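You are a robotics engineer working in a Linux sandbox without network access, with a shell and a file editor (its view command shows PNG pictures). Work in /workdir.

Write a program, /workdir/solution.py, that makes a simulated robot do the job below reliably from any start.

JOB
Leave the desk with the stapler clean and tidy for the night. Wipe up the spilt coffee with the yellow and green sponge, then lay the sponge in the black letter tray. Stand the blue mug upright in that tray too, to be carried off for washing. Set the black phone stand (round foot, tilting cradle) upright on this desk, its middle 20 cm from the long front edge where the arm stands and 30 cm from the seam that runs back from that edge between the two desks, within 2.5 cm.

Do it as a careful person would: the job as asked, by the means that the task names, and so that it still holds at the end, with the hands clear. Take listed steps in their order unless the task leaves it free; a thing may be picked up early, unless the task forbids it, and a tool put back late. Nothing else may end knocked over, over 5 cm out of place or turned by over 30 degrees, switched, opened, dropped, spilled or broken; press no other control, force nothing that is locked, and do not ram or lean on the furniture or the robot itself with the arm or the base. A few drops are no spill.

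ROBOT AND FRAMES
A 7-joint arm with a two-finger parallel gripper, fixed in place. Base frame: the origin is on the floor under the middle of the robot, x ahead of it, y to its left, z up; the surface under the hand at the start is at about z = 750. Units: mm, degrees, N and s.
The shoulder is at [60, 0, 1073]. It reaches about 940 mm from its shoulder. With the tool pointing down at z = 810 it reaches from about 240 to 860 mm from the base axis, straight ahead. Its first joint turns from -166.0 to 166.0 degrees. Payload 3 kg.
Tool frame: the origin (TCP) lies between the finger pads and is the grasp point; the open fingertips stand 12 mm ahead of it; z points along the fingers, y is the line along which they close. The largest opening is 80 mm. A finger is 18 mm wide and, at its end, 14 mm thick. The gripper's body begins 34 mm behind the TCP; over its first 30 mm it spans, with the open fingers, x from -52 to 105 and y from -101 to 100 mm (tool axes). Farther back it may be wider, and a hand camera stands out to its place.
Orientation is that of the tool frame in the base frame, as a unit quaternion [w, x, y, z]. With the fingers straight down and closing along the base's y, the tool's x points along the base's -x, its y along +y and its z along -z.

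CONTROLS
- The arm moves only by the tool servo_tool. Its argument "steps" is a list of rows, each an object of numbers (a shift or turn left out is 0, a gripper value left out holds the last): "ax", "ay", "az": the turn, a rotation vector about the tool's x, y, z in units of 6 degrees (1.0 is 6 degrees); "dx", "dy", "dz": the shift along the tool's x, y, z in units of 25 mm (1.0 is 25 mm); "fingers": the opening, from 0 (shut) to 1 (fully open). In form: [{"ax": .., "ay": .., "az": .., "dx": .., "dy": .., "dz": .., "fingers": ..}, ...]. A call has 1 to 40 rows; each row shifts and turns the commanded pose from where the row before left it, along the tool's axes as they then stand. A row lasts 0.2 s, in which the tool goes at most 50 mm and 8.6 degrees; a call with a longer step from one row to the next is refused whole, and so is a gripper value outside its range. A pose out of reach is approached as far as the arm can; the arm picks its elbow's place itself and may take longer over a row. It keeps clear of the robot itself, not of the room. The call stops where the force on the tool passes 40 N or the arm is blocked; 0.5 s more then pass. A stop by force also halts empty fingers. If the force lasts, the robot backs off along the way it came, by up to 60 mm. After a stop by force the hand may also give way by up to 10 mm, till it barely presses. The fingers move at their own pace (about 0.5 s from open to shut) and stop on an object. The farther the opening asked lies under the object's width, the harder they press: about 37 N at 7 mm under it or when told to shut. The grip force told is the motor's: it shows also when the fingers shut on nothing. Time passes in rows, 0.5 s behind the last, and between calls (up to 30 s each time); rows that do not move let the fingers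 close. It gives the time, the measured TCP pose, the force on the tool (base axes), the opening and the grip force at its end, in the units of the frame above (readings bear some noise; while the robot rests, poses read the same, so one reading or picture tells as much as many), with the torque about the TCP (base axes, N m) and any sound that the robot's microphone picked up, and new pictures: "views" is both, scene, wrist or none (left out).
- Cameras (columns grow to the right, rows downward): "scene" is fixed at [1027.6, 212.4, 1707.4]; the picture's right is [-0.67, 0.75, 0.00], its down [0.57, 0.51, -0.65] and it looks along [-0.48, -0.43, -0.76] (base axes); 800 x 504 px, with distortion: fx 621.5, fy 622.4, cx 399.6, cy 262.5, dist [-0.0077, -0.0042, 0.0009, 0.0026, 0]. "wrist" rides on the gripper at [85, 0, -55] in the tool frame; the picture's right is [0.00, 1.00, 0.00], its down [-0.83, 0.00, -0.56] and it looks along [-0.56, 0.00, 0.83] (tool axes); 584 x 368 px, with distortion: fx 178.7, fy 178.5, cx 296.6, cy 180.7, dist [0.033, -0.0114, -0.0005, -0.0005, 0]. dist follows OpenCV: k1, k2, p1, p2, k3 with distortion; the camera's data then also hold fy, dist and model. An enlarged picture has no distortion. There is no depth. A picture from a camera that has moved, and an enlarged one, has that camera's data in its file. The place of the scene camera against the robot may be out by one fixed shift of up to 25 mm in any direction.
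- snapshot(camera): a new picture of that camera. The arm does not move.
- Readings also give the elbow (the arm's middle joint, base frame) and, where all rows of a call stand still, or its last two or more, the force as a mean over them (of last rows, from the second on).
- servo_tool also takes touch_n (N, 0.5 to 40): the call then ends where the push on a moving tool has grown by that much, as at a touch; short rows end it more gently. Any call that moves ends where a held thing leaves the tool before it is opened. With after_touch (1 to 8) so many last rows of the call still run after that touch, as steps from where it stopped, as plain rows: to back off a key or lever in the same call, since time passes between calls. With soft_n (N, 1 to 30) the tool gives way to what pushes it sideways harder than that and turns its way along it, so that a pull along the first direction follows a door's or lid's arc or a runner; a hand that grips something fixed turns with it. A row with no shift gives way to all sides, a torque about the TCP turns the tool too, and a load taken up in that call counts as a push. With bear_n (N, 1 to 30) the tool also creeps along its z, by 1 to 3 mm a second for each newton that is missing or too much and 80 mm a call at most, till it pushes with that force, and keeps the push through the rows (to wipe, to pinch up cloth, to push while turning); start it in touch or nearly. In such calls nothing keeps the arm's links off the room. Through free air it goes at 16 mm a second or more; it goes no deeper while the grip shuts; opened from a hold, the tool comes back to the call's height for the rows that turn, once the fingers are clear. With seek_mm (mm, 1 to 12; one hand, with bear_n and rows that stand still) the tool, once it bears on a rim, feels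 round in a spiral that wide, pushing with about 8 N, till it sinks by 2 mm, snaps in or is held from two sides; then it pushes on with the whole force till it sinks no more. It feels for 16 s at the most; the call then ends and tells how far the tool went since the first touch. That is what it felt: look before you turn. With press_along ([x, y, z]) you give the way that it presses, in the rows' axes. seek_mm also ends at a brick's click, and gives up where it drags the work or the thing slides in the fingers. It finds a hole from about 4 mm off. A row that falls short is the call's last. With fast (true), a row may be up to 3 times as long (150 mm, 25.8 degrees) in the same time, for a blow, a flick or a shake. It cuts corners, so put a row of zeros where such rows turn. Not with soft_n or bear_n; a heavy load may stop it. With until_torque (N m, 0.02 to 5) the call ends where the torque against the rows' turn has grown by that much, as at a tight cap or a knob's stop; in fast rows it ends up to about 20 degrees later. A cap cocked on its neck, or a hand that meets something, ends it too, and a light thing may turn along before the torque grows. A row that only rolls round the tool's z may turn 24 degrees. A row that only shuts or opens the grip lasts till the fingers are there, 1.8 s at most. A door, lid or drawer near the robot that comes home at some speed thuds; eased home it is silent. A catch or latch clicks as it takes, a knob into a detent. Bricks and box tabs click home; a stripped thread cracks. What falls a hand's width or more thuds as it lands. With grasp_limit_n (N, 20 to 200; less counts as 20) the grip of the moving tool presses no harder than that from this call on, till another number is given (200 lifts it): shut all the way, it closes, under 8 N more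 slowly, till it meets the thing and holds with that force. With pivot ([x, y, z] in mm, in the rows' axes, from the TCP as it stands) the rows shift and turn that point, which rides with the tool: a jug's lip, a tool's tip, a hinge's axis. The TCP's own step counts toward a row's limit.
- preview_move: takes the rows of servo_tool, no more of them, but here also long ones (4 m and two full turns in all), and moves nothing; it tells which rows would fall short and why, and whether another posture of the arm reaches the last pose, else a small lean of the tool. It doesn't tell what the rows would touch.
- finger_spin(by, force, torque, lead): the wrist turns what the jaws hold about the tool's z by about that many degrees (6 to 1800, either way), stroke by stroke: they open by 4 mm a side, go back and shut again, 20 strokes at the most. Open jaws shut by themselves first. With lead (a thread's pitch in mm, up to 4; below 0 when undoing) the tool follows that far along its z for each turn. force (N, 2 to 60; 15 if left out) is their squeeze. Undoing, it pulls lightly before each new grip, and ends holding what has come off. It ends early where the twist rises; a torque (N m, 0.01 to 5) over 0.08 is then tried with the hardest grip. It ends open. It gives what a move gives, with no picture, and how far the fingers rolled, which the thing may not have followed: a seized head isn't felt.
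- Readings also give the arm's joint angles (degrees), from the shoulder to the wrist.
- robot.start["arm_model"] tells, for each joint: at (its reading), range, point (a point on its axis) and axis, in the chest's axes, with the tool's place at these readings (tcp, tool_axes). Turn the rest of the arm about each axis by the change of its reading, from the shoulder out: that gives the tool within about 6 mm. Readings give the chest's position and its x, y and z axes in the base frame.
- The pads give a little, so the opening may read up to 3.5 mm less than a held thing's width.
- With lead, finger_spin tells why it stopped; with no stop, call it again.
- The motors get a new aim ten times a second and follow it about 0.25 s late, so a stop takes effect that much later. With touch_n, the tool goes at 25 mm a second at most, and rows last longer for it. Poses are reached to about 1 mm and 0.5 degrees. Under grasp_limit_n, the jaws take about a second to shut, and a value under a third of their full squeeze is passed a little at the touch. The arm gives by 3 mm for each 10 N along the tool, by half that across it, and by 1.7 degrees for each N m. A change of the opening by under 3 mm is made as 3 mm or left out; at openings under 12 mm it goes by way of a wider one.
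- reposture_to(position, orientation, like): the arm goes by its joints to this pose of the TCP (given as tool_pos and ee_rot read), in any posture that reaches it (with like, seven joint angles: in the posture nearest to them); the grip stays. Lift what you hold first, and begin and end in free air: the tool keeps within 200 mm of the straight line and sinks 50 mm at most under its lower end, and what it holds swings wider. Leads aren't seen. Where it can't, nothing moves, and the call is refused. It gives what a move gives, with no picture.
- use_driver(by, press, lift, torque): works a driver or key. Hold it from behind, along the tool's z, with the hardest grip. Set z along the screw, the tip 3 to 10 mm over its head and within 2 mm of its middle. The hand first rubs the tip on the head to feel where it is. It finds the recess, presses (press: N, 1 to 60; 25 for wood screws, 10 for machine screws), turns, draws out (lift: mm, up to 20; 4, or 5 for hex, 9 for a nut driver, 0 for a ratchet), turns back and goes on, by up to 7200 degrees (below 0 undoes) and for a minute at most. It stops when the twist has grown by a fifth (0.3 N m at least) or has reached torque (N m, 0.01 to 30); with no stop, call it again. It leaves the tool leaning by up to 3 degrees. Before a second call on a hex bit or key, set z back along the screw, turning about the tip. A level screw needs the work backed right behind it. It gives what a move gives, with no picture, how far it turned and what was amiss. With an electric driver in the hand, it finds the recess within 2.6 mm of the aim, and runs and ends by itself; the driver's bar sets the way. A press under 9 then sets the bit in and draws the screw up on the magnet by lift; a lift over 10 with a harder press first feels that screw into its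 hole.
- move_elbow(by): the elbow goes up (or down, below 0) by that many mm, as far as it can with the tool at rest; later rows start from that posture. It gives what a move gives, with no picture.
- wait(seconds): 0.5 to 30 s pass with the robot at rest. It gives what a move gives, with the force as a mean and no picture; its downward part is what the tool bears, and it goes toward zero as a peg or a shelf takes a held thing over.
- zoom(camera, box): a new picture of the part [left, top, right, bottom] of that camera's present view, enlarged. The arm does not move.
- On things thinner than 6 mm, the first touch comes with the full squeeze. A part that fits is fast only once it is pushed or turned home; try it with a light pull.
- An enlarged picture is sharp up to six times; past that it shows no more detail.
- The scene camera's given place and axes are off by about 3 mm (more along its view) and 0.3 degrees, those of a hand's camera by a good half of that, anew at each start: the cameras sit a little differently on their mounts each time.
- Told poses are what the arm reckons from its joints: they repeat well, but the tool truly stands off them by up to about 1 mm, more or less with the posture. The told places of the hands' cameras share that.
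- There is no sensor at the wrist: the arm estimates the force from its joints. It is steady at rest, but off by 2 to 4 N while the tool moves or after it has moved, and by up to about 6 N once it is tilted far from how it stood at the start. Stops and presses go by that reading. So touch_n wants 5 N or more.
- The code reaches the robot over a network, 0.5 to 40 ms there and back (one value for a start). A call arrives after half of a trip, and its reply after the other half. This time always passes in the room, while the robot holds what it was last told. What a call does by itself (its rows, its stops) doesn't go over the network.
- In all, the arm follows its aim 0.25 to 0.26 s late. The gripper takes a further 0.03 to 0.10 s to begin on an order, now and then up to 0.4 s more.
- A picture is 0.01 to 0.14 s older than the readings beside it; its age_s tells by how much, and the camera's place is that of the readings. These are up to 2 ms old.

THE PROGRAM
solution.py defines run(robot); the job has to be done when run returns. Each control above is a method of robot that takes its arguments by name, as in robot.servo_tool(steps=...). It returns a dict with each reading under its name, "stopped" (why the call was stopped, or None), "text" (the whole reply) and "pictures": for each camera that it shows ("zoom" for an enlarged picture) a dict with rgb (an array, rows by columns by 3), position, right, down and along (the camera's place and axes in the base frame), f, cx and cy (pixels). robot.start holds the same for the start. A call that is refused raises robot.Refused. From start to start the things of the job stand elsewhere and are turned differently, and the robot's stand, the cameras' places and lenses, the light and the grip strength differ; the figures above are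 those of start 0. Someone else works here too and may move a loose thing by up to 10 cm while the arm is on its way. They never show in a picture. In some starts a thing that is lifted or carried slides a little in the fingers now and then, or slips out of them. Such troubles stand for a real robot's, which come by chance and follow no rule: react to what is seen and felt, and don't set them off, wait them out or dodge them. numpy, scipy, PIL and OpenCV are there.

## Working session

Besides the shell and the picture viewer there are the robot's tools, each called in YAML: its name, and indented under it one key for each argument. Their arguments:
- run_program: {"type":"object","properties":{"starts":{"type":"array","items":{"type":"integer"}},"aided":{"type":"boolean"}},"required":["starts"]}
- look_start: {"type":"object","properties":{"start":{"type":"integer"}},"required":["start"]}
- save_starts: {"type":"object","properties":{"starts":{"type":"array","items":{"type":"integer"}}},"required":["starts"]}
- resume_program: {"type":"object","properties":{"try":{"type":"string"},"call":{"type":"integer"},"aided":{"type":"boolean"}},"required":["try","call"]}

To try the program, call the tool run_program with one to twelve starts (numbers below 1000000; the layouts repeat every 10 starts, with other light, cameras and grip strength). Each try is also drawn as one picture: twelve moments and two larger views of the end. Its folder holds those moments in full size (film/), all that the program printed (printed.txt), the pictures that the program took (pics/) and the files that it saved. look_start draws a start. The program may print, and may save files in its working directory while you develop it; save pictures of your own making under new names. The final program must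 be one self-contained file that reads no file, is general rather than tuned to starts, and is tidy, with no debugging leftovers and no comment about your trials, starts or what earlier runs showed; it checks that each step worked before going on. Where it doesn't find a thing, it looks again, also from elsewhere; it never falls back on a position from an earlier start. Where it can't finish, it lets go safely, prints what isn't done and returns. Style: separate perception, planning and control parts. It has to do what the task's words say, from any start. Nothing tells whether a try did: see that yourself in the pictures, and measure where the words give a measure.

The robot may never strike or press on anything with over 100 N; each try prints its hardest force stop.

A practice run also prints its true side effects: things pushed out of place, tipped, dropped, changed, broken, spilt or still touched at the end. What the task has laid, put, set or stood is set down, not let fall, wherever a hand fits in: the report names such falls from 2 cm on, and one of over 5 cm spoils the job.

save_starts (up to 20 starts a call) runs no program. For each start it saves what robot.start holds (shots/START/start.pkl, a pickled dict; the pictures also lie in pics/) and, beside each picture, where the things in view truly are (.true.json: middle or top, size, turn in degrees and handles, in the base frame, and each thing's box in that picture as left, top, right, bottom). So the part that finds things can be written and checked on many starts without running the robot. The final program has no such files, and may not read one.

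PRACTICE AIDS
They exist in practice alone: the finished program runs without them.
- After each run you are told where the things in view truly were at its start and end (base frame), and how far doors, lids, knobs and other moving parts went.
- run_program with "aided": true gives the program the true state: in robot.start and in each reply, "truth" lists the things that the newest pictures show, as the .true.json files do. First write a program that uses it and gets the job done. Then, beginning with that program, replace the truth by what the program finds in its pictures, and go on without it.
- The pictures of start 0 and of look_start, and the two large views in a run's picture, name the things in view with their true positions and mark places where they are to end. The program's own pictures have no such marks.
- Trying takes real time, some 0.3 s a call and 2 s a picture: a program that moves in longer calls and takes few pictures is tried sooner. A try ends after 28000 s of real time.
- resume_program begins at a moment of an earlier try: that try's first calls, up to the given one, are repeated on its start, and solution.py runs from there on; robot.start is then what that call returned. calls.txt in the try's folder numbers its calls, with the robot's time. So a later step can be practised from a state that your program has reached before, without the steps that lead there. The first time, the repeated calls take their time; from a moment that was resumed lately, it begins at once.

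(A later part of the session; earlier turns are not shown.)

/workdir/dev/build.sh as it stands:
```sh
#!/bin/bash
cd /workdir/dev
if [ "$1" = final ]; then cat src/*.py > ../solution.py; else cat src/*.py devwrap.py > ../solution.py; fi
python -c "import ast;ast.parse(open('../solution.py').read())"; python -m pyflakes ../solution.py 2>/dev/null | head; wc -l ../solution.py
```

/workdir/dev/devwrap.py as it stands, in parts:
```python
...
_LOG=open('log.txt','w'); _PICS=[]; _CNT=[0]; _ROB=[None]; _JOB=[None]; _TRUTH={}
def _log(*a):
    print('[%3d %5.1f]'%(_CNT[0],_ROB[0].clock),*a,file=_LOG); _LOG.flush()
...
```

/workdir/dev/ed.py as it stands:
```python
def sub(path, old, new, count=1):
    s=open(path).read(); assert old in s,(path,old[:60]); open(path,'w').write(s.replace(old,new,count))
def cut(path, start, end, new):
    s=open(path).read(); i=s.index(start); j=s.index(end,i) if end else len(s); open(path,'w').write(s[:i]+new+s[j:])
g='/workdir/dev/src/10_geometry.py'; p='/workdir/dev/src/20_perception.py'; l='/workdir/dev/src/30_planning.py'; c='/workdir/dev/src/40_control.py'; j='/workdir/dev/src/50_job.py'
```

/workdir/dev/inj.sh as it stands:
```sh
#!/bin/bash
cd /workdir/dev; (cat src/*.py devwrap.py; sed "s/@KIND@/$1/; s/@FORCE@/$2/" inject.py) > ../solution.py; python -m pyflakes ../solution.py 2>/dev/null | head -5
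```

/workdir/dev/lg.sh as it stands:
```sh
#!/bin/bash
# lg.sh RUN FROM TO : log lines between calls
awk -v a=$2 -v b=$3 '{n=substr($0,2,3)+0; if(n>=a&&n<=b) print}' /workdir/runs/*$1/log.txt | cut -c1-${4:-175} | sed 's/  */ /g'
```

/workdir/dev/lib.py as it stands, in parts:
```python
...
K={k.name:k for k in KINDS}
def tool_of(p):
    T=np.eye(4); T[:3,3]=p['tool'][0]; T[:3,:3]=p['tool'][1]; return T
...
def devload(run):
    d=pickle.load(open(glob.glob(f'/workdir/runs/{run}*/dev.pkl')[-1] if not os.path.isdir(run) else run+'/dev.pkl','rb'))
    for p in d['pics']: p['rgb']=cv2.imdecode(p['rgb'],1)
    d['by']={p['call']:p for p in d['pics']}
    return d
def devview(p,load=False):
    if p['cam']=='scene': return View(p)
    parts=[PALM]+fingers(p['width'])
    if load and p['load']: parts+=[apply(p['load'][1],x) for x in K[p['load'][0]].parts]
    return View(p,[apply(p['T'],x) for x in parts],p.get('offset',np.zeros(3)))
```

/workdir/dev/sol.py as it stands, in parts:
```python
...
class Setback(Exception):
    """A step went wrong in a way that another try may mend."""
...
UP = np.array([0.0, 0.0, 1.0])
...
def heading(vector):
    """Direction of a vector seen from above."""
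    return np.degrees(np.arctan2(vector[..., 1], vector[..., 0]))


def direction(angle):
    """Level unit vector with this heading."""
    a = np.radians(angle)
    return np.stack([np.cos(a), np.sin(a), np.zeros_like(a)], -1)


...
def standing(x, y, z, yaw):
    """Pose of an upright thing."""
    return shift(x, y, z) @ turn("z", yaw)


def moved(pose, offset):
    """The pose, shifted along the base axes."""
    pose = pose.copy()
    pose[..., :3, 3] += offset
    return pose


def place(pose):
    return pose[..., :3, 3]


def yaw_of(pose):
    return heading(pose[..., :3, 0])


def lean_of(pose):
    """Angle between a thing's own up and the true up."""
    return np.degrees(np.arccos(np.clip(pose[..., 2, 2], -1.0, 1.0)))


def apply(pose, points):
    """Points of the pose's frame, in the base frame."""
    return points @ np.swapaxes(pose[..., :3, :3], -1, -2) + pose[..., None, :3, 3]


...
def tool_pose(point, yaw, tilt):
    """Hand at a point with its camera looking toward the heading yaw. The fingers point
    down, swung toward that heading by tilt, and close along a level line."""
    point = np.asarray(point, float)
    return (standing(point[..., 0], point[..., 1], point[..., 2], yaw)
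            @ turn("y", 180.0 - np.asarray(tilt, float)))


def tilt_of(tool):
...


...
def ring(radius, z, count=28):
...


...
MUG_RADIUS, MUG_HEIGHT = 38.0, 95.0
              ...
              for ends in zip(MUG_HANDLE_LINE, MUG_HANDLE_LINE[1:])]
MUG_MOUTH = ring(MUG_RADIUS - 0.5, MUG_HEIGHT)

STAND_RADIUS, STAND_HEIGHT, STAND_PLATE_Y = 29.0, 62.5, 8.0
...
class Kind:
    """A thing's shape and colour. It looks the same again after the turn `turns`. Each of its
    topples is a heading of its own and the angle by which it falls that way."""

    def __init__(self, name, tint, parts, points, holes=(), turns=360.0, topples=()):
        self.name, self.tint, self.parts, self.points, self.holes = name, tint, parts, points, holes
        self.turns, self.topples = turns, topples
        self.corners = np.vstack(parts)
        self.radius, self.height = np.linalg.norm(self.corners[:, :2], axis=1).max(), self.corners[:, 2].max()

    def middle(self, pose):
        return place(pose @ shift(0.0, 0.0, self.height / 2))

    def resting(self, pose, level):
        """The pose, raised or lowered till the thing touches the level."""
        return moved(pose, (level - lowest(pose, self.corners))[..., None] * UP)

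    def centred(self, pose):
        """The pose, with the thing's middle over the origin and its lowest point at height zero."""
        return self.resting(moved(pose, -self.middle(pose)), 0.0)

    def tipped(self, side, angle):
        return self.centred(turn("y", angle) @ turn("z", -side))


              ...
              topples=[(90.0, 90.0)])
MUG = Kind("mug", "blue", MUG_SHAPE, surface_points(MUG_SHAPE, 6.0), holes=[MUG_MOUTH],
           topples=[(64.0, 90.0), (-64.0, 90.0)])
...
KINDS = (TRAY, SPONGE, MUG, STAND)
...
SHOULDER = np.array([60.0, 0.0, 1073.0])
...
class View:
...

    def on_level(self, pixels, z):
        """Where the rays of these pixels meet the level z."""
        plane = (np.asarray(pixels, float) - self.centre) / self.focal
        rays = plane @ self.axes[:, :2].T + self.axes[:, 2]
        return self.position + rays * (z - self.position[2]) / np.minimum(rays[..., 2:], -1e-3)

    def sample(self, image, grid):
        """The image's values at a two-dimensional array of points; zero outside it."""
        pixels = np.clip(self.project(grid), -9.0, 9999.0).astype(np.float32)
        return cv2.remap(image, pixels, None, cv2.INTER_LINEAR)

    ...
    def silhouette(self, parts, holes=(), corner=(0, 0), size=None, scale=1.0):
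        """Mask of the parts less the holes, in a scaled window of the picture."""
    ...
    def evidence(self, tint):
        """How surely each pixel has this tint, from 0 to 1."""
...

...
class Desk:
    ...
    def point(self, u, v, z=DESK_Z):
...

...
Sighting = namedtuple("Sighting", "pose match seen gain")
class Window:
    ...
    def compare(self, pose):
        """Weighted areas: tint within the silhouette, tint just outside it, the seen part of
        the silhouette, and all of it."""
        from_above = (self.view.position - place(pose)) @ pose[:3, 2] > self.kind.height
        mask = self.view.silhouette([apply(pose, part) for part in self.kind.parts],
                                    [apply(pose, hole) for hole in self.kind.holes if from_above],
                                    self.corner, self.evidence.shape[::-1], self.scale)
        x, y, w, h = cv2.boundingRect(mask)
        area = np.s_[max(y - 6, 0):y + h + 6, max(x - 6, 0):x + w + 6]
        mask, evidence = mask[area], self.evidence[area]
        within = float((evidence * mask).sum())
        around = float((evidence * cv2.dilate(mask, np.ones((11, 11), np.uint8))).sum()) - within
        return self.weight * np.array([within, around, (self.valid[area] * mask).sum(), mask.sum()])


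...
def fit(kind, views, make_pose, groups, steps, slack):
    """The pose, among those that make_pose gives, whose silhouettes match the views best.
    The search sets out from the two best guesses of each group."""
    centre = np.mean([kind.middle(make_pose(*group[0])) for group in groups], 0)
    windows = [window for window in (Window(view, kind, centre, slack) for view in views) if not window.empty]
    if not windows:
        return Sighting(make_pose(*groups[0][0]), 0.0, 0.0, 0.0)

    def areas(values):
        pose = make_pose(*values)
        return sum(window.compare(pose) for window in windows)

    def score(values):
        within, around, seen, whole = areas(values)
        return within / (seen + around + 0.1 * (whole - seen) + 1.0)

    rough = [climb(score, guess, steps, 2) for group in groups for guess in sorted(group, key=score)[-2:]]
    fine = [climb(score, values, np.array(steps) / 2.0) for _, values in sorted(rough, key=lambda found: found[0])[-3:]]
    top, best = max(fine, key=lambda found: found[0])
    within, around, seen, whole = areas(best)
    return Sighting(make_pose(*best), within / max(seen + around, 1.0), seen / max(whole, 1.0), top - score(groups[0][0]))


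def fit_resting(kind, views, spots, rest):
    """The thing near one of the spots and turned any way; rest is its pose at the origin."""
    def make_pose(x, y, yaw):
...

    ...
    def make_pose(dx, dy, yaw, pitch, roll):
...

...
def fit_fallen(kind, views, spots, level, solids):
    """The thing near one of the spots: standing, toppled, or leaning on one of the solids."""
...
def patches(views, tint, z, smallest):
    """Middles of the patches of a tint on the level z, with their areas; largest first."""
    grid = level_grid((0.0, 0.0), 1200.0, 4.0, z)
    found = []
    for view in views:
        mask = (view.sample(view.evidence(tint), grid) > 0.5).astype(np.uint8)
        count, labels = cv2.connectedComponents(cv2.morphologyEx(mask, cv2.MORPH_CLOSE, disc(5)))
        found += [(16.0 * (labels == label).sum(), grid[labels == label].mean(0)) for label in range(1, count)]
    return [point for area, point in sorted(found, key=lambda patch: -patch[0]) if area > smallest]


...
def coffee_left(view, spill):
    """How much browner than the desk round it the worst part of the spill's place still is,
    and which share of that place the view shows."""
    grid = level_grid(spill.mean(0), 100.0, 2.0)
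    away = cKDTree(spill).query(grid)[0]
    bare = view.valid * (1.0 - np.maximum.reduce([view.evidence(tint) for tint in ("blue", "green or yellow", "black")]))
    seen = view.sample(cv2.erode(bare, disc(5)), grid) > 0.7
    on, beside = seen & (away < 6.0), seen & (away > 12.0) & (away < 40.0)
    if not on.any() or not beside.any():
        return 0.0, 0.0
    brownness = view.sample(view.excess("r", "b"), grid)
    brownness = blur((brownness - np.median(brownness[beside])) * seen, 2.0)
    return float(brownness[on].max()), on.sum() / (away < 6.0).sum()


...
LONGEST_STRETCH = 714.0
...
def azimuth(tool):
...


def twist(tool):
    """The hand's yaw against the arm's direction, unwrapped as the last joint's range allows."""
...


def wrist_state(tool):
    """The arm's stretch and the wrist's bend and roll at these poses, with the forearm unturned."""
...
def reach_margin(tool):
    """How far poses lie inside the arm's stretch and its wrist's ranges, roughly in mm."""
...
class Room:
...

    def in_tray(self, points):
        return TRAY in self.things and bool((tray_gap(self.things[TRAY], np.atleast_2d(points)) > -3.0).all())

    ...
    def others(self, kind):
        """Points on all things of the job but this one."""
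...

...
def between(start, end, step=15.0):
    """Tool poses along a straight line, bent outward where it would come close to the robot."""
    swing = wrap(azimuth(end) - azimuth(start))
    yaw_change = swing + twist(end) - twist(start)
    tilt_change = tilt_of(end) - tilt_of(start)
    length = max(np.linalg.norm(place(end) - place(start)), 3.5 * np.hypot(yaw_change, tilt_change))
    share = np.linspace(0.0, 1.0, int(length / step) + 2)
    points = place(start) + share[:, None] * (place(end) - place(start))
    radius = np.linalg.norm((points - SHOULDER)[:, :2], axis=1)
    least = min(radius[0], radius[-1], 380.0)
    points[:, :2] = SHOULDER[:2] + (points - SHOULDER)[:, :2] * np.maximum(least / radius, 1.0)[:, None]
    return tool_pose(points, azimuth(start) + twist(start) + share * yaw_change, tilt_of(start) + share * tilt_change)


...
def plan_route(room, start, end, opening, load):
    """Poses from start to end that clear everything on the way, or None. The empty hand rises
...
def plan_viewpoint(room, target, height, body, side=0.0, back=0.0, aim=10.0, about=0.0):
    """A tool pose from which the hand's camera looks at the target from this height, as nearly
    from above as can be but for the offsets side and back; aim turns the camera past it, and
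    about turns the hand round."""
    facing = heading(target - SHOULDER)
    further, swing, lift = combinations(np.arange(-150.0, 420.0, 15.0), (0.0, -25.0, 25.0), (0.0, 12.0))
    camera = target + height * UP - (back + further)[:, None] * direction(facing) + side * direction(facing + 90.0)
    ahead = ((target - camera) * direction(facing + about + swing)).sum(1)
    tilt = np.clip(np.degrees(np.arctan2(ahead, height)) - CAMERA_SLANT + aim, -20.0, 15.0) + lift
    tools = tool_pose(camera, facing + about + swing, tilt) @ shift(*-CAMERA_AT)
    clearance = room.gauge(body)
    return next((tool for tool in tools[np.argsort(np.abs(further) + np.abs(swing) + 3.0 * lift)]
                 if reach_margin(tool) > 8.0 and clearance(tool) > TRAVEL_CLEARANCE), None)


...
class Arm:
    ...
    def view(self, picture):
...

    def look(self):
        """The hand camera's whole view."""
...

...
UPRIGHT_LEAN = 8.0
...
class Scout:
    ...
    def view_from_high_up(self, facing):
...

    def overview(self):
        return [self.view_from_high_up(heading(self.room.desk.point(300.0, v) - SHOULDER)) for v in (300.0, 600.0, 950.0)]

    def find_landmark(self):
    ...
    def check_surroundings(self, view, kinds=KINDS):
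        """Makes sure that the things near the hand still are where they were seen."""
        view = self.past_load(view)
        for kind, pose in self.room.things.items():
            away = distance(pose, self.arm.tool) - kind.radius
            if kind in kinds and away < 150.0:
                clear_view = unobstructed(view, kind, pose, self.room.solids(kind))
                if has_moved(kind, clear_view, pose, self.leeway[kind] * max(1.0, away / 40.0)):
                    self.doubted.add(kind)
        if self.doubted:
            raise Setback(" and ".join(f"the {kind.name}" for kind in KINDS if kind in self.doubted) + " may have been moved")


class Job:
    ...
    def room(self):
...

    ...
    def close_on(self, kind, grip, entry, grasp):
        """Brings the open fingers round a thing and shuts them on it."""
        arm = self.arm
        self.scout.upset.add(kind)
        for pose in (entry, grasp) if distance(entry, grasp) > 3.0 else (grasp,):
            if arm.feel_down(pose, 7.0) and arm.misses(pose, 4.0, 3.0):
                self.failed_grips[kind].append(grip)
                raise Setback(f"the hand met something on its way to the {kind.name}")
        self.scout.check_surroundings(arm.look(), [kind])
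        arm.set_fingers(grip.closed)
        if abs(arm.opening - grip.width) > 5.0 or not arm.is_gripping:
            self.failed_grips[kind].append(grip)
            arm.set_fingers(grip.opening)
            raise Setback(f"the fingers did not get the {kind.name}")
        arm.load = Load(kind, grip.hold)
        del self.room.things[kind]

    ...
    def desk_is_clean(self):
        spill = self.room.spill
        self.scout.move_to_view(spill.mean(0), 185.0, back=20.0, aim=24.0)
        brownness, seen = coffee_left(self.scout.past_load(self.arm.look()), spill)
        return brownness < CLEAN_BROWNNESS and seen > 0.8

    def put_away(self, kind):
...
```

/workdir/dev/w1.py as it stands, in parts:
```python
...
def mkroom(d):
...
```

View /workdir/dev/t.png

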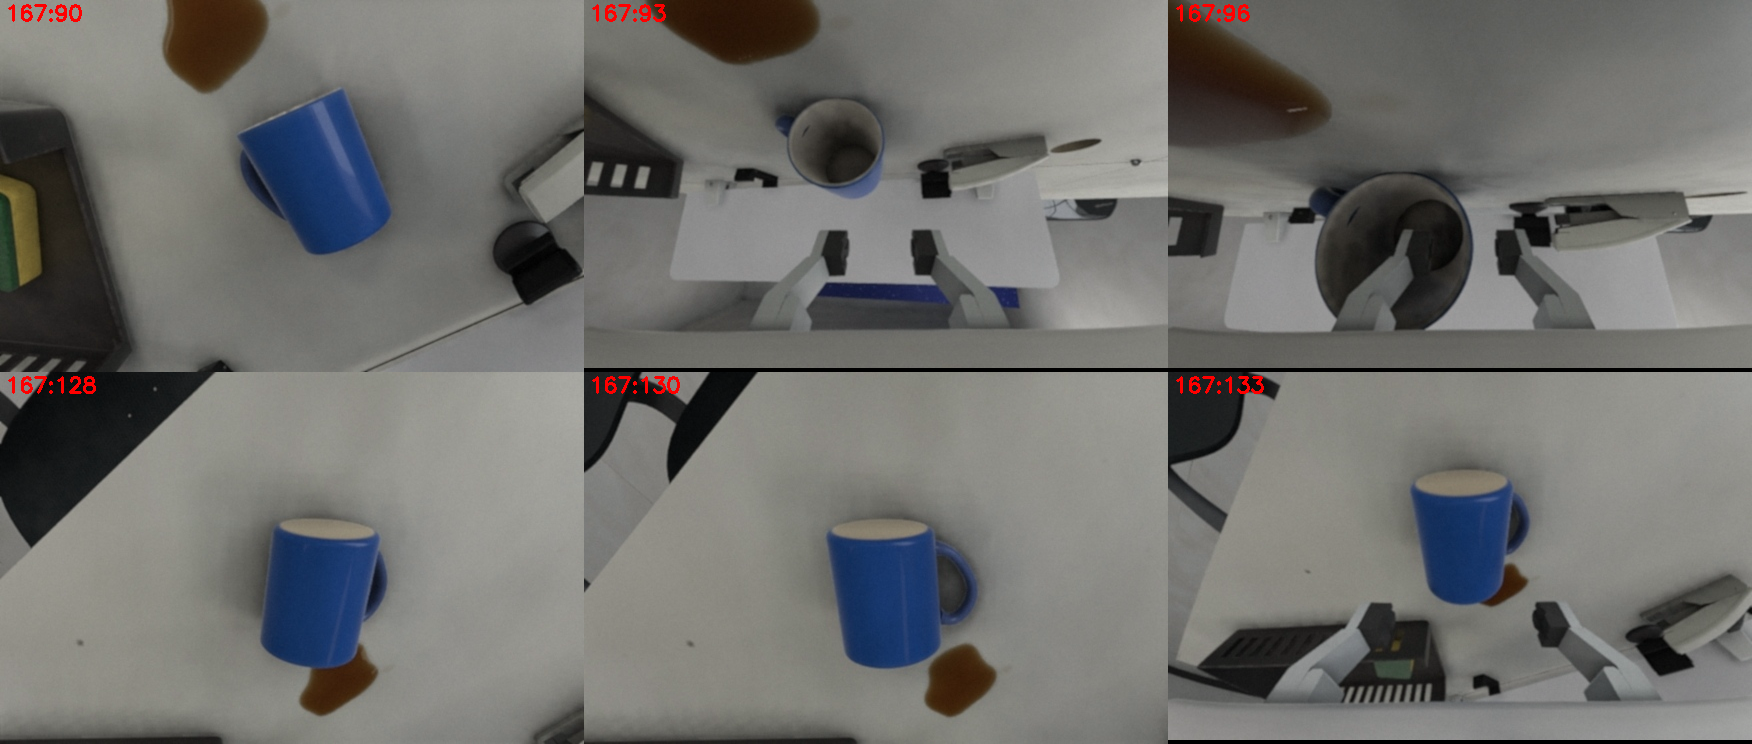

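```bash
cd /workdir/dev && python3 - <<'E'
from ed import *
sub(g,"MUG_MOUTH = ring(MUG_RADIUS - 0.5, MUG_HEIGHT)\n","MUG_MOUTH, MUG_UNDERSIDE = ring(MUG_RADIUS - 0.5, MUG_HEIGHT), ring(MUG_RADIUS - 4.5, 0.0)\n")
sub(g,"holes=[MUG_MOUTH],","holes=[MUG_MOUTH, MUG_UNDERSIDE],")
sub(g,'''    """A thing's shape and colour. It looks the same again after the turn `turns`. Each of its
    topples is a heading of its own and the angle by which it falls that way."""''','''    """A thing's shape and colour. holes are the outlines, on its top or underside, of what lacks
    that colour. It looks the same again after the turn `turns`. Each of its topples is a heading
    of its own and the angle by which it falls that way."""''')
sub(p,'''        from_above = (self.view.position - place(pose)) @ pose[:3, 2] > self.kind.height
        mask = self.view.silhouette([apply(pose, part) for part in self.kind.parts],
                                    [apply(pose, hole) for hole in self.kind.holes if from_above],
''','''        camera_z = (self.view.position - place(pose)) @ pose[:3, 2]
        holes = [hole for hole in self.kind.holes if (camera_z - hole[0, 2]) * (hole[0, 2] - self.kind.height / 2) > 0]
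        mask = self.view.silhouette([apply(pose, part) for part in self.kind.parts],
                                    [apply(pose, hole) for hole in holes],
''')
sub(j,'''        self.scout.check_surroundings(arm.look(), [kind])
''','''        if lean_of(self.room.things[kind]) < UPRIGHT_LEAN:
            self.scout.check_surroundings(arm.look(), [kind])
''')
E
cat > q17.py <<'E'
from lib import *
d=devload('031_start167')
for calls in ((88,90),(102,104),(128,130),(149,151),(174,176),(180,182)):
    views=[devview(d['by'][c]) for c in calls]
    tr=[t for t in d['by'][calls[-1]]['truth'] if t['name']=='mug'][0]
    spot=np.array(tr['centre'],float)
    s=fit_fallen(MUG,views,[spot],750,np.empty((0,3)))
    alt=[fit_resting(MUG,views,[spot],moved(MUG.tipped(*t),750*UP)) for t in MUG.topples]
    print(tr['centre'],tr['yaw'],'fit',MUG.middle(s.pose),'yaw %.0f lean %.0f m%.3f'%(yaw_of(s.pose),lean_of(s.pose),s.match),['%.0f:%.3f'%(heading(a.pose[:3,2]),a.match) for a in alt])
E
python3 q17.py
```

```text
[417.0, 649.0, 781.0] -9.0 fit [400.88 651.53 788.  ] yaw -9 lean 90 m0.958 ['81:0.905', '-99:0.958']
[401.0, 631.0, 781.0] -20.0 fit [385.44 637.05 788.  ] yaw -21 lean 90 m0.954 ['70:0.897', '-111:0.954']
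[372.0, 421.0, 781.0] 140.0 fit [384.75 412.33 788.  ] yaw 140 lean 90 m0.945 ['-130:0.885', '50:0.943']
[392.0, 395.0, 781.0] -40.0 fit [379.78 405.94 788.  ] yaw -40 lean 90 m0.953 ['49:0.887', '-130:0.953']
[372.0, 421.0, 781.0] 140.0 fit [385.15 412.38 788.  ] yaw 140 lean 90 m0.945 ['-132:0.889', '50:0.945']
[372.0, 421.0, 781.0] 140.0 fit [384.97 412.33 788.  ] yaw 140 lean 90 m0.943 ['-131:0.888', '50:0.943']
```

```bash
cd /workdir/dev && sed -i 's/ax=rng.choice(\[.x.,.y.\]); ang=rng.choice(\[-1,1\])\*(55 if _TARGET is STAND else 50)/ax=rng.choice(["x","y"]); ang=rng.choice([-1,1])*(55 if _TARGET is STAND else rng.choice([62,70]))/' inject.py && grep -c "62,70" inject.py; ./inj.sh mug 1.0
```

```text
1
```

run_program:
  starts: [167,162,164,166]
  aided: true

```text
start 167: the program ran to its end; ended at 253 s after 151 calls; force stops 0; side effects: none; picture: runs/032_start167/film.png
truly, at the start (base frame, mm): sponge middle [277.0, 520.0, 766.0]; letter tray top [764.0, 513.0, 754.0], turned -127.0 degrees; mug middle [427.0, 695.0, 797.0], turned 26.0 degrees; phone stand middle [291.0, 804.0, 760.0], turned 9.0 degrees; front right desk top [500.0, 540.0, 750.0], turned 0.0 degrees; stapler arm middle [226.0, 736.0, 792.0], turned to 0.0 degrees (shut 0.0, open 7.0); staple magazine middle [223.0, 736.0, 771.0], turned to -0.0 degrees (shut 0.0, open 6.0); stapler middle [224.0, 736.0, 763.0], turned 10.0 degrees
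truly, at the end (base frame, mm): sponge middle [681.0, 547.0, 770.0]; letter tray top [764.0, 513.0, 754.0], turned -127.0 degrees; mug middle [813.0, 454.0, 801.0], turned 55.0 degrees; phone stand middle [291.0, 804.0, 760.0], turned 9.0 degrees; front right desk top [500.0, 540.0, 750.0], turned 0.0 degrees
truly, parts that move: stapler arm turns from 0 (shut) to 7 (open) degrees: 0 at the start, 0 to 0 on the way, 0 at the end; staple magazine turns from 0 (shut) to 6 (open) degrees: -0 at the start, -0 to -0 on the way, -0 at the end; phone stand cradle turns from 0 (shut) to 50 (open) degrees: 0 at the start, 0 to 0 on the way, 0 at the end; ball head camera plate turns from 0 (shut) to 120 (open) degrees: -0 at the start, -0 to -0 on the way, -0 at the end; clamp jaw slides from 0 (shut) to 32 (open) mm: -0 at the start, -0 to -0 on the way, -0 at the end; ball head thumb screw turns from 0 (shut) to 180 (open) degrees: 0 at the start, 0 to 0 on the way, 0 at the end
Setback in trying to put the mug in the tray: the mug has slipped out of the fingers.
Setback in trying to put the mug in the tray: the arm fell short of its aim.
Setback in trying to put the mug in the tray: the arm fell short of its aim.
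Setback in trying to put the mug in the tray: the arm fell short of its aim.
The desk is clean and tidy.

start 162: the program ran to its end; ended at 257 s after 147 calls; force stops 0; side effects: sponge was laid on the spill, not wiped over it; picture: runs/032_start162/film.png
truly, at the start (base frame, mm): sponge middle [363.0, -295.0, 766.0]; letter tray top [368.0, -584.0, 754.0], turned 172.0 degrees; mug middle [716.0, -421.0, 797.0], turned 165.0 degrees; phone stand middle [809.0, -201.0, 760.0], turned -14.0 degrees; front right desk top [540.0, -400.0, 750.0], turned -90.0 degrees; stapler arm middle [736.0, -126.0, 792.0], turned to 0.0 degrees (shut 0.0, open 7.0); staple magazine middle [736.0, -123.0, 771.0], turned to -0.0 degrees (shut 0.0, open 6.0); stapler middle [736.0, -124.0, 763.0], turned -81.0 degrees; camera ball head middle [793.0, -89.0, 767.0], turned -90.0 degrees; ball head thumb screw middle [796.0, -61.0, 768.0], turned to 0.0 degrees (shut 0.0, open 180.0)
truly, at the end (base frame, mm): sponge middle [381.0, -496.0, 770.0]; letter tray top [368.0, -584.0, 754.0], turned 172.0 degrees; mug middle [414.0, -635.0, 801.0], turned 59.0 degrees; phone stand middle [809.0, -201.0, 760.0], turned -14.0 degrees; front right desk top [540.0, -400.0, 750.0], turned -90.0 degrees
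truly, parts that move: stapler arm turns from 0 (shut) to 7 (open) degrees: 0 at the start, 0 to 0 on the way, 0 at the end; staple magazine turns from 0 (shut) to 6 (open) degrees: -0 at the start, -0 to -0 on the way, -0 at the end; ball head thumb screw turns from 0 (shut) to 180 (open) degrees: 0 at the start, 0 to 0 on the way, 0 at the end; clamp jaw slides from 0 (shut) to 32 (open) mm: -0 at the start, -0 to -0 on the way, -0 at the end; phone stand cradle turns from 0 (shut) to 50 (open) degrees: 0 at the start, 0 to 0 on the way, 0 at the end; ball head camera plate turns from 0 (shut) to 120 (open) degrees: -0 at the start, -0 to -0 on the way, -0 at the end; front right office chair backrest turns from 0 (shut) to 2 (open) degrees: -0 at the start, -0 to -0 on the way, -0 at the end; front right office chair seat turns from 0 (shut) to 12 (open) degrees: -0 at the start, -0 to -0 on the way, -0 at the end
Setback in trying to put the mug in the tray: the mug may have been moved.
Setback in trying to put the mug in the tray: the mug has slipped out of the fingers.
The desk is clean and tidy.

start 164: the program ran to its end; ended at 212 s after 136 calls; force stops 0; side effects: none; picture: runs/032_start164/film.png
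truly, at the start (base frame, mm): sponge middle [353.0, -289.0, 766.0]; letter tray top [504.0, -770.0, 754.0], turned 85.0 degrees; mug middle [553.0, -523.0, 797.0], turned 36.0 degrees; phone stand middle [764.0, -214.0, 760.0], turned -155.0 degrees; front right desk top [490.0, -450.0, 750.0], turned -90.0 degrees
truly, at the end (base frame, mm): sponge middle [507.0, -734.0, 770.0]; letter tray top [504.0, -770.0, 754.0], turned 85.0 degrees; mug middle [426.0, -739.0, 801.0], turned -62.0 degrees; phone stand middle [764.0, -214.0, 760.0], turned -155.0 degrees; front right desk top [490.0, -450.0, 750.0], turned -90.0 degrees
truly, parts that move: stapler arm turns from 0 (shut) to 7 (open) degrees: 0 at the start, 0 to 0 on the way, 0 at the end; staple magazine turns from 0 (shut) to 6 (open) degrees: -0 at the start, -0 to -0 on the way, -0 at the end; phone stand cradle turns from 0 (shut) to 50 (open) degrees: 0 at the start, 0 to 0 on the way, 0 at the end; clamp jaw slides from 0 (shut) to 32 (open) mm: -0 at the start, -0 to -0 on the way, -0 at the end; ball head camera plate turns from 0 (shut) to 120 (open) degrees: -0 at the start, -0 to -0 on the way, -0 at the end; ball head thumb screw turns from 0 (shut) to 180 (open) degrees: 0 at the start, 0 to 0 on the way, 0 at the end; front right office chair backrest turns from 0 (shut) to 2 (open) degrees: -0 at the start, -0 to -0 on the way, -0 at the end; front right office chair seat turns from 0 (shut) to 12 (open) degrees: -0 at the start, -0 to -0 on the way, -0 at the end
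Setback in trying to put the mug in the tray: the mug may have been moved.
Setback in trying to put the mug in the tray: the mug has slipped out of the fingers.
The desk is clean and tidy.

start 166: the program ran to its end; ended at 203 s after 118 calls; force stops 0; side effects: none; picture: runs/032_start166/film.png
truly, at the start (base frame, mm): sponge middle [202.0, 611.0, 766.0]; letter tray top [737.0, 490.0, 754.0], turned 103.0 degrees; mug middle [388.0, 786.0, 797.0], turned 70.0 degrees; phone stand middle [210.0, 865.0, 761.0], turned 15.0 degrees; front right desk top [450.0, 590.0, 750.0], turned 0.0 degrees
truly, at the end (base frame, mm): sponge middle [704.0, 434.0, 770.0]; mug middle [650.0, 529.0, 801.0], turned 45.0 degrees; phone stand middle [210.0, 865.0, 761.0], turned 15.0 degrees; front right desk top [450.0, 590.0, 750.0], turned 0.0 degrees
truly, parts that move: stapler arm turns from 0 (shut) to 7 (open) degrees: 0 at the start, 0 to 0 on the way, 0 at the end; staple magazine turns from 0 (shut) to 6 (open) degrees: -0 at the start, -0 to -0 on the way, -0 at the end; phone stand cradle turns from 0 (shut) to 50 (open) degrees: -0 at the start, -0 to -0 on the way, -0 at the end; ball head thumb screw turns from 0 (shut) to 180 (open) degrees: 0 at the start, 0 to 0 on the way, 0 at the end; ball head camera plate turns from 0 (shut) to 120 (open) degrees: 0 at the start, 0 to 0 on the way, 0 at the end; clamp jaw slides from 0 (shut) to 32 (open) mm: -0 at the start, -0 to -0 on the way, -0 at the end; front right office chair backrest turns from 0 (shut) to 2 (open) degrees: -0 at the start, -0 to -0 on the way, -0 at the end; front right office chair seat turns from 0 (shut) to 12 (open) degrees: -0 at the start, -0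 to -0 on the way, -0 at the end
Setback in trying to put the mug in the tray: the mug has slipped out of the fingers.
The desk is clean and tidy.
```

```bash
cd /workdir/dev && grep -h "INJECT\|fit_fallen\|plan_transfer mug" /workdir/runs/032_start16[246]/log.txt | cut -c1-170 | sed 's/  */ /g'; echo; ./lg.sh 032_start167 79 145 190 | grep -v "fit_near\|fit_resting\|fit_leaning\|LOCATE\|plan_lift" | head -90
```

```text
[ 58 91.3] plan_transfer mug op36 width6 (724.0 -392.3 823.0 tw46 t0) clear 40 desk 107 reach 29 final True 0.4s
[ 77 120.7] plan_transfer mug op36 width6 (679.4 -396.3 823.0 tw104 t0) clear 40 desk 107 reach 46 final True 0.9s
[ 89 145.6] INJECT tip y 62 3 23
[ 99 162.3] fit_fallen mug (612.1 -410.0 788.0 y89 l90) m0.93 s1.00 g0.00 3.3s
[ 99 162.3] plan_transfer mug op80 width75 (659.0 -410.9 797.0 tw33 t0) clear 40 desk 81 reach 43 final False 0.1s
[117 198.8] fit_fallen mug (523.3 -149.1 788.0 y68 l90) m0.94 s1.00 g0.00 3.3s
[117 198.8] plan_transfer mug op36 width6 (594.7 -215.4 794.9 tw0 t-43) clear 40 desk 41 reach 57 final True 0.6s
[ 70 111.8] plan_transfer mug op36 width6 (518.1 -559.8 823.0 tw11 t0) clear 40 desk 107 reach 44 final True 0.6s
[ 84 129.8] plan_transfer mug op36 width6 (420.4 -549.6 823.0 tw12 t0) clear 40 desk 107 reach 39 final True 1.2s
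[ 96 148.4] INJECT tip x -62 5 20
[104 157.8] fit_fallen mug (444.9 -553.0 750.0 y16 l0) m0.87 s1.00 g0.00 3.3s
[104 157.8] plan_transfer mug op36 width6 (414.2 -571.7 823.0 tw-1 t0) clear 40 desk 107 reach 40 final True 1.2s
[ 67 112.9] plan_transfer mug op36 width6 (345.9 764.5 827.5 tw31 t18) clear 40 desk 94 reach 33 final True 1.0s
[ 79 132.3] INJECT tip y -62 7 28
[ 87 144.5] fit_fallen mug (426.3 722.2 750.0 y68 l0) m0.89 s1.00 g0.00 3.4s
[ 87 144.5] plan_transfer mug op36 width6 (421.8 686.5 823.0 tw111 t0) clear 40 desk 107 reach 25 final True 1.3s

[ 79 136.5] servo 12 [404, 656] 899.1 F [0, 1, 0] w 31.0 0.1 q [51, 46, 16, 76, -13, 59, -46] 
[ 79 136.5] TRUTH mug [414, 658, 781, -14, 89]
[ 79 136.5] INJECT tip y -62 4 26
[ 80 137.7] !! SETBACK the mug has slipped out of the fingers
[ 80 137.7] FREE_HAND
[ 80 137.7] LET_GO
[ 81 138.7] servo 1 [404, 656] 898.3 F [-1, 2, -1] w 60.9 0.0 q [51, 46, 16, 76, -13, 59, -46] 
[ 81 138.7] REL [ 2.7 -9.6 117.3] 89
[ 81 138.7] PICK_UP mug
[ 82 142.5] servo 16 [656, 435] 1142.5 F [0, 0, 0] w 60.9 0.1 q [36, 35, 1, 59, 0, 82, 0] 
[ 84 145.7] servo 11 [492, 606] 1007.9 F [0, 0, 1] w 60.9 0.1 q [50, 45, 8, 61, -6, 79, -3] 
[ 86 147.7] servo 7 [353, 684] 1008.8 F [0, 2, 0] w 60.9 0.1 q [60, 44, 11, 61, -7, 79, 9] 
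[ 87 147.7] fit_fallen mug (409.3 707.4 788.0 y-14 l90) m0.95 s1.00 g0.00 3.6s
[ 87 147.7] plan_transfer mug op36 width6 (353.4 627.6 794.9 tw11 t43) clear 40 desk 15 reach 1 final True 0.2s
[ 88 152.5] servo 1 [353, 685] 1008.8 F [0, 2, 0] w 36.0 0.0 q [60, 44, 11, 61, -7, 79, 9] 
[ 89 155.5] servo 12 [344, 588] 871.5 F [1, 0, 0] w 36.0 0.0 q [41, 34, 20, 127, -11, -20, -10] 
[ 91 161.3] servo 26 {'touch_n': 7.0} [344, 590] 793.9 F [1, -1, 0] w 36.0 0.0 q [46, 46, 16, 122, -10, -27, -13] 
[ 92 164.7] servo 14 {'touch_n': 7.0} [353, 628] 794.5 F [2, 0, -1] w 36.0 0.0 q [48, 49, 16, 114, -8, -22, -13] 
[ 93 165.6] servo 1 [353, 627] 794.1 F [1, -1, 0] w 6.4 35.8 q [48, 49, 16, 114, -8, -22, -13] 
[ 94 167.0] servo 4 [354, 627] 818.9 F [1, 0, -3] w 6.4 35.6 q [47, 45, 16, 116, -8, -20, -12] 
[ 94 167.0] REL [-24.6 -53.1 38.6] 88
[ 95 167.0] fit_held mug (411.3 708.4 808.7 y-14 l90) m0.62 s0.88 g0.44 dx5.2 dz8.9 rot-0.4 0.0s
[ 95 167.0] SET_DOWN
[ 95 167.0] route n38 len584 low [30, 30, 30, 30, 30, 30, 30, 60, 60, 60, 40, 30, 52] 1.1s
[ 96 170.9] servo 10 [470, 569] 850.2 F [0, 2, -3] w 6.4 35.9 q [18, 46, 37, 102, -21, 28, -36] 
[ 97 171.9] REPOSTURE [25, 43, 30, 103, -11, 26, -43] [24, 43, 31, 103, -12, 26, -42] 
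[ 98 173.0] REPOSTURE [33, 40, 22, 103, 3, 26, -51] [32, 40, 22, 103, 1, 26, -50] 
[ 99 174.0] REPOSTURE [42, 38, 12, 102, 15, 27, -59] [41, 39, 13, 102, 13, 27, -58] 
[100 179.5] servo 24 [805, 400] 891.8 F [1, 1, -2] w 6.4 35.6 q [42, 60, -15, 64, -43, 39, -91] 
[101 179.5] fit_held mug (835.3 426.6 800.3 y54 l9) m0.54 s0.95 g0.34 dx1.4 dz4.6 rot9.2 0.0s
[102 183.9] servo 20 {'touch_n': 5.0} [806, 400] 847.0 F [0, 0, -2] w 6.4 36.2 q [41, 65, -16, 60, -44, 37, -89] stopped in row 18: TOUCH; the commanded pose now lies on the row's line, a
[102 183.9] LET_GO
[103 184.8] servo 1 [806, 400] 847.2 F [0, 0, 0] w 36.2 0.1 q [42, 65, -16, 60, -44, 38, -89] 
[103 184.8] SLID [-25.6 -50.1 40.2] 0
[104 186.2] servo 4 [805, 400] 893.2 F [1, 1, 0] w 36.2 0.0 q [42, 60, -15, 63, -44, 39, -92] 
[104 186.2] TRUTH mug [835, 442, 801, 45, 0]
[104 186.2] IS_IN_TRAY mug
[105 188.6] servo 32 [771, 406] 950.7 F [0, 1, 0] w 36.2 0.1 q [42, 71, -16, 30, -20, 79, -89] 
[106 189.6] servo 23 [761, 407] 963.2 F [1, 1, 1] w 36.2 0.1 q [42, 72, -16, 25, -18, 84, -85] 
[106 189.6] !! SETBACK the arm fell short of its aim
[106 189.6] FREE_HAND
[106 189.6] PICK_UP mug
[107 190.6] servo 24 [756, 406] 967.0 F [0, 2, 1] w 36.2 0.1 q [42, 71, -16, 25, -17, 85, -84] 
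[108 191.5] REPOSTURE [41, 69, -11, 27, -22, 85, -83] [42, 70, -16, 27, -17, 85, -84] 
[109 192.7] servo 21 [745, 407] 983.0 F [0, 1, -1] w 36.2 0.1 q [45, 67, -24, 31, -7, 86, -78] 
[109 192.7] !! SETBACK the arm fell short of its aim
[109 192.7] FREE_HAND
[109 192.7] PICK_UP mug
[110 193.7] servo 21 [744, 407] 983.7 F [0, 1, 1] w 36.2 0.0 q [45, 66, -24, 33, -8, 85, -78] 
[111 194.9] REPOSTURE [41, 65, -9, 32, -20, 86, -75] [41, 65, -10, 32, -19, 86, -75] 
[112 196.2] servo 19 [729, 410] 1008.0 F [1, 1, 0] w 36.2 0.0 q [40, 68, -11, 22, -14, 94, -65] 
[112 196.2] !! SETBACK the arm fell short of its aim
[112 196.2] FREE_HAND
[112 196.2] PICK_UP mug
[113 197.1] servo 18 [728, 410] 1007.0 F [0, 2, 1] w 36.2 0.0 q [41, 67, -11, 24, -14, 93, -65] 
[114 198.1] REPOSTURE [40, 66, -8, 25, -17, 93, -65] [40, 67, -11, 23, -14, 94, -66] 
[115 198.9] REPOSTURE [39, 64, -5, 28, -19, 92, -64] [41, 64, -10, 28, -15, 92, -65] 
[116 202.7] servo 16 [657, 434] 1141.4 F [0, 2, -1] w 36.2 0.0 q [48, 36, -19, 60, 12, 82, -5] 
[118 205.4] servo 9 [777, 317] 1026.4 F [0, 2, 0] w 36.2 0.0 q [35, 45, -19, 61, 16, 68, -13] 
[120 207.5] servo 7 [699, 456] 1027.6 F [0, 0, 0] w 36.2 0.1 q [46, 45, -17, 61, 12, 68, 1] 
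[121 207.5] plan_transfer mug op36 width6 (790.9 447.7 835.0 tw30 t32) clear 29 desk 75 reach 22 final True 0.6s
[122 209.6] servo 1 [698, 457] 1027.5 F [-1, 0, 0] w 36.2 0.0 q [46, 45, -17, 61, 13, 68, 1] 
[123 211.7] servo 7 [791, 448] 892.9 F [1, 0, -1] w 36.2 0.1 q [29, 60, 2, 61, 26, 35, -50] 
[125 216.4] servo 20 {'touch_n': 7.0} [791, 448] 834.2 F [0, -1, 1] w 36.2 0.0 q [28, 66, 3, 57, 26, 32, -52] 
[127 217.4] servo 1 [791, 448] 835.4 F [0, 0, 2] w 6.4 36.4 q [29, 66, 3, 58, 26, 31, -52] 
[127 217.4] TRUTH mug [836, 444, 802, 48, 1]
[128 219.0] servo 4 [791, 448] 859.4 F [1, 0, -2] w 6.4 35.9 q [28, 63, 3, 59, 26, 33, -51] 
[128 219.0] REL [ 2.4 -39.8 38.9] 2
[129 219.0] fit_held mug (823.2 431.8 780.0 y46 l0) m0.97 s0.86 g0.03 dx-1.5 dz-1.1 rot-0.6 0.0s
[129 219.0] SET_DOWN
[129 219.0] route n8 len37 low [28, 28, 52] 0.3s
[130 220.9] servo 4 [769, 451] 883.4 F [1, 0, -3] w 6.4 35.4 q [26, 57, 6, 67, 26, 33, -58] 
[131 220.9] fit_held mug (802.5 439.3 803.7 y53 l1) m0.97 s0.86 g0.03 dx-1.7 dz-0.6 rot-0.5 0.0s
[132 225.5] servo 21 {'touch_n': 5.0} [770, 451] 835.5 F [0, -1, -2] w 6.4 35.3 q [26, 62, 8, 64, 26, 30, -60] stopped in row 20: TOUCH; the commanded pose now lies on the row's line, as 
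[132 225.5] LET_GO
[133 226.5] servo 1 [770, 451] 835.5 F [0, -1, 1] w 36.5 0.1 q [26, 62, 8, 64, 26, 31, -60] 
[134 228.0] servo 5 [769, 451] 893.6 F [0, 0, 0] w 36.5 0.0 q [26, 56, 7, 67, 25, 34, -58] 
[134 228.0] TRUTH mug [813, 454, 801, 55, 0]
[134 228.0] IS_IN_TRAY mug
[135 230.8] servo 11 [662, 440] 1140.3 F [1, 1, -1] w 36.5 0.0 q [43, 37, -12, 57, 7, 83, -3] 
[137 233.6] servo 9 [774, 329] 1023.3 F [0, 2, 1] w 36.5 0.0 q [33, 48, -15, 55, 12, 73, -11] 
[139 235.7] servo 7 [695, 466] 1025.0 F [0, 1, 0] w 36.5 0.2 q [44, 48, -13, 55, 10, 73, 2] 
[140 235.7] IS_IN_TRAY sponge
[141 238.3] servo 6 [659, 438] 1139.4 F [0, 1, 1] w 36.5 0.0 q [44, 36, -12, 58, 8, 82, -3] 
[143 240.8] servo 7 [644, 514] 997.3 F [0, 1, 1] w 36.5 0.1 q [48, 49, -11, 56, 9, 74, -3] 
[144 240.8] IS_IN_TRAY mug
[145 243.1] servo 7 [661, 437] 1141.4 F [0, 1, 1] w 36.5 0.1 q [44, 36, -13, 57, 8, 83, -3] 
```

```bash
cd /workdir/dev && cat > q18.py <<'E'
from lib import *
from w1 import mkroom
d=devload('032_start167'); room=mkroom(d)
T=d['by'][101]['T']; room.things[MUG]=standing(822,428,754,45)
end=d['by'][117]['T']
r=plan_route(room,T,end,36.,None)
print(np.column_stack([place(r),twist(r),tilt_of(r),wrist_state(r)[0],reach_margin(r)]).round()[::2])
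E
python3 q18.py; python3 - <<'E'
from ed import *
sub(l,'''    """Tool poses along a straight line, bent outward where it would come close to the robot."""''','''    """Tool poses along a straight line, bent where it would come too near the robot or go too far from it."""''')
sub(l,'''    return tool_pose(points, azimuth(start) + twist(start) + share * yaw_change, tilt_of(start) + share * tilt_change)
''','''    tools = tool_pose(points, azimuth(start) + twist(start) + share * yaw_change, tilt_of(start) + share * tilt_change)
    stretch = wrist_state(tools)[0]
    excess = np.maximum(stretch - max(stretch[0], stretch[-1], LONGEST_STRETCH - 20.0), 0.0)
    return moved(tools, -excess[:, None] * direction(azimuth(tools)))
''')
E
python3 q18.py
```

```text
[[ 805.  400.  892.  130.  -47.  678.   29.]
 [ 805.  400.  892.  130.  -47.  678.   29.]
 [ 790.  403.  916.  118.  -42.  694.   20.]
 [ 771.  407.  948.  101.  -35.  719.   -5.]
 [ 752.  412.  980.   84.  -29.  740.  -26.]
 [ 733.  416. 1013.   68.  -22.  752.  -38.]
 [ 714.  421. 1045.   51.  -16.  751.  -37.]
 [ 695.  425. 1077.   34.   -9.  738.  -24.]
 [ 676.  430. 1109.   17.   -2.  716.   -2.]
 [ 657.  434. 1141.    0.    4.  690.   24.]
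 [ 657.  434. 1141.    0.    4.  690.   24.]]
[[ 805.  400.  892.  130.  -47.  678.   29.]
 [ 805.  400.  892.  130.  -47.  678.   29.]
 [ 790.  403.  916.  118.  -42.  694.   20.]
 [ 750.  395.  948.  101.  -35.  694.   20.]
 [ 712.  388.  980.   84.  -29.  695.   19.]
 [ 684.  386. 1013.   68.  -22.  695.   19.]
 [ 666.  390. 1045.   51.  -16.  696.   18.]
 [ 659.  401. 1077.   34.   -9.  696.   18.]
 [ 658.  418. 1109.   17.   -2.  695.   19.]
 [ 660.  432. 1133.    4.    2.  694.   20.]
 [ 657.  434. 1141.    0.    4.  690.   24.]]
```

```bash
cd /workdir/dev && ./build.sh final && python3 - <<'E'
import ast,re,collections
src=open('/workdir/solution.py').read(); t=ast.parse(src)
words=collections.Counter(re.findall(r'[A-Za-z_]\w*',src))
names=set()
for n in ast.walk(t):
    if isinstance(n,(ast.FunctionDef,ast.ClassDef)): names.add(n.name)
    if isinstance(n,ast.Name) and isinstance(n.ctx,ast.Store): names.add(n.id)
    if isinstance(n,ast.Attribute) and isinstance(n.ctx,ast.Store): names.add(n.attr)
    if isinstance(n,ast.arg): names.add(n.arg)
print('used once:',[n for n in names if words[n]<2])
for f in ast.walk(t):
    if isinstance(f,ast.FunctionDef):
        loads={n.id for n in ast.walk(f) if isinstance(n,ast.Name) and isinstance(n.ctx,ast.Load)}
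        st={n.id for n in ast.walk(f) if isinstance(n,ast.Name) and isinstance(n.ctx,ast.Store)}|{a.arg for a in f.args.args}
        u=[x for x in st-loads if x not in('_','self')]
        if u: print('unused in',f.name,u)
        defaults=[a.arg for a in f.args.args[len(f.args.args)-len(f.args.defaults):]]
        if defaults: print('  defaults',f.name,defaults,[words[f.name]-1])
for i,l in enumerate(src.splitlines(),1):
    if len(l)>120: print(i,len(l),l.strip()[:70])
E
grep -n "about=\|aim=\|print(" ../solution.py | cut -c1-170
```

```text
1842 ../solution.py
used once: ['run', 'yaw_of', 'on_level']
  defaults wrap ['low'] [5]
  defaults ring ['count'] [11]
  defaults level_grid ['z'] [6]
  defaults line_votes ['reach'] [2]
  defaults climb ['rounds'] [2]
  defaults raised_points ['half'] [1]
  defaults body_points ['load'] [6]
  defaults between ['step'] [11]
  defaults through ['step'] [7]
  defaults plan_viewpoint ['side', 'back', 'aim', 'about'] [1]
  defaults plan_release ['count'] [2]
  defaults rows_along ['widest'] [1]
  defaults __init__ ['holes', 'turns', 'topples'] [8]
  defaults __init__ ['hidden', 'offset', 'least_white'] [8]
  defaults outline ['near'] [7]
  defaults silhouette ['holes', 'corner', 'size', 'scale'] [9]
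  defaults without ['points', 'parts', 'radius'] [10]
  defaults point ['z'] [33]
  defaults holds ['margin'] [11]
  defaults gauge ['without'] [6]
  defaults follow ['step'] [4]
  defaults ease ['least_gain'] [3]
  defaults rise ['step'] [15]
  defaults feel_down ['force'] [4]
  defaults likely_spots ['near'] [3]
  defaults locate ['views'] [6]
  defaults check_surroundings ['kinds'] [4]
  defaults set_down ['watchful'] [2]
  defaults attempt ['done'] [3]
605 122 return Sighting(make_pose(*best), within / max(seen + around, 1.0), se
716 121 bare = view.valid * (1.0 - np.maximum.reduce([view.evidence(tint) for 
1497 122 return [self.view_from_high_up(heading(self.room.desk.point(300.0, v) 
1637 126 raise Setback(" and ".join(f"the {kind.name}" for kind in KINDS if kin
1034:def plan_viewpoint(room, target, height, body, side=0.0, back=0.0, aim=10.0, about=0.0):
1782:        self.scout.move_to_view(spill.mean(0), 185.0, back=20.0, aim=24.0)
1821:                print(f"Setback in trying to {step.name}: {setback}.")
1842:    print("Not done: " + "; ".join(undone) + "." if undone else "The desk is clean and tidy.")
```

```bash
cd /workdir/dev && python3 - <<'E'
from ed import *
cut(g,"def yaw_of(pose):","def lean_of","")
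cut(p,"    def on_level(self","    def sample(","")
sub(p,'''    return Sighting(make_pose(*best), within / max(seen + around, 1.0), seen / max(whole, 1.0), top - score(groups[0][0]))
''','''    gain = top - score(groups[0][0])
    return Sighting(make_pose(*best), within / max(seen + around, 1.0), seen / max(whole, 1.0), gain)
''')
sub(p,'''    bare = view.valid * (1.0 - np.maximum.reduce([view.evidence(tint) for tint in ("blue", "green or yellow", "black")]))
''','''    bare = view.valid * (1.0 - np.maximum.reduce([view.evidence(kind.tint) for kind in KINDS]))
''')
sub(p,'''"""Middles of the patches of a tint on the level z, with their areas; largest first."""''','''"""Middles of the patches of a tint on the level z that exceed the smallest area; largest first."""''')
sub(l,"side=0.0, back=0.0, aim=10.0, about=0.0):","side=0.0, back=0.0, aim=10.0):")
sub(l,'''aim turns the camera past it, and
    about turns the hand round."""''','''aim turns the camera past it."""''')
sub(l,"direction(facing + about + swing)","direction(facing + swing)")
sub(l,"tool_pose(camera, facing + about + swing, tilt)","tool_pose(camera, facing + swing, tilt)")
sub(l,'''    def in_tray(self, points):''','''    def share_covered(self, points):
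        """The share of the points that things of the job stand on or close by."""
        return (cKDTree(self.others(None)).query(points)[0] < 35.0).mean()

    def in_tray(self, points):''')
sub(j,"and seen > 0.8\n","and seen + self.room.share_covered(spill) > 0.8\n")
sub(j,'''        return [self.view_from_high_up(heading(self.room.desk.point(300.0, v) - SHOULDER)) for v in (300.0, 600.0, 950.0)]
''','''        targets = self.room.desk.point(300.0, (300.0, 600.0, 950.0))
        return [self.view_from_high_up(facing) for facing in heading(targets - SHOULDER)]
''')
sub(j,'''            raise Setback(" and ".join(f"the {kind.name}" for kind in KINDS if kind in self.doubted) + " may have been moved")
''','''            names = " and ".join(f"the {kind.name}" for kind in KINDS if kind in self.doubted)
            raise Setback(f"{names} may have been moved")
''')
s=open('devwrap.py').read().replace("def _log(*a):","def yaw_of(pose): return heading(pose[..., :3, 0])\ndef _log(*a):",1); open('devwrap.py','w').write(s)
s=open('lib.py').read().replace("def tool_of(p):","def yaw_of(pose): return heading(pose[..., :3, 0])\ndef tool_of(p):",1); open('lib.py','w').write(s)
E
./build.sh; awk 'length>120' src/*.py
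```

```text
1942 ../solution.py
```

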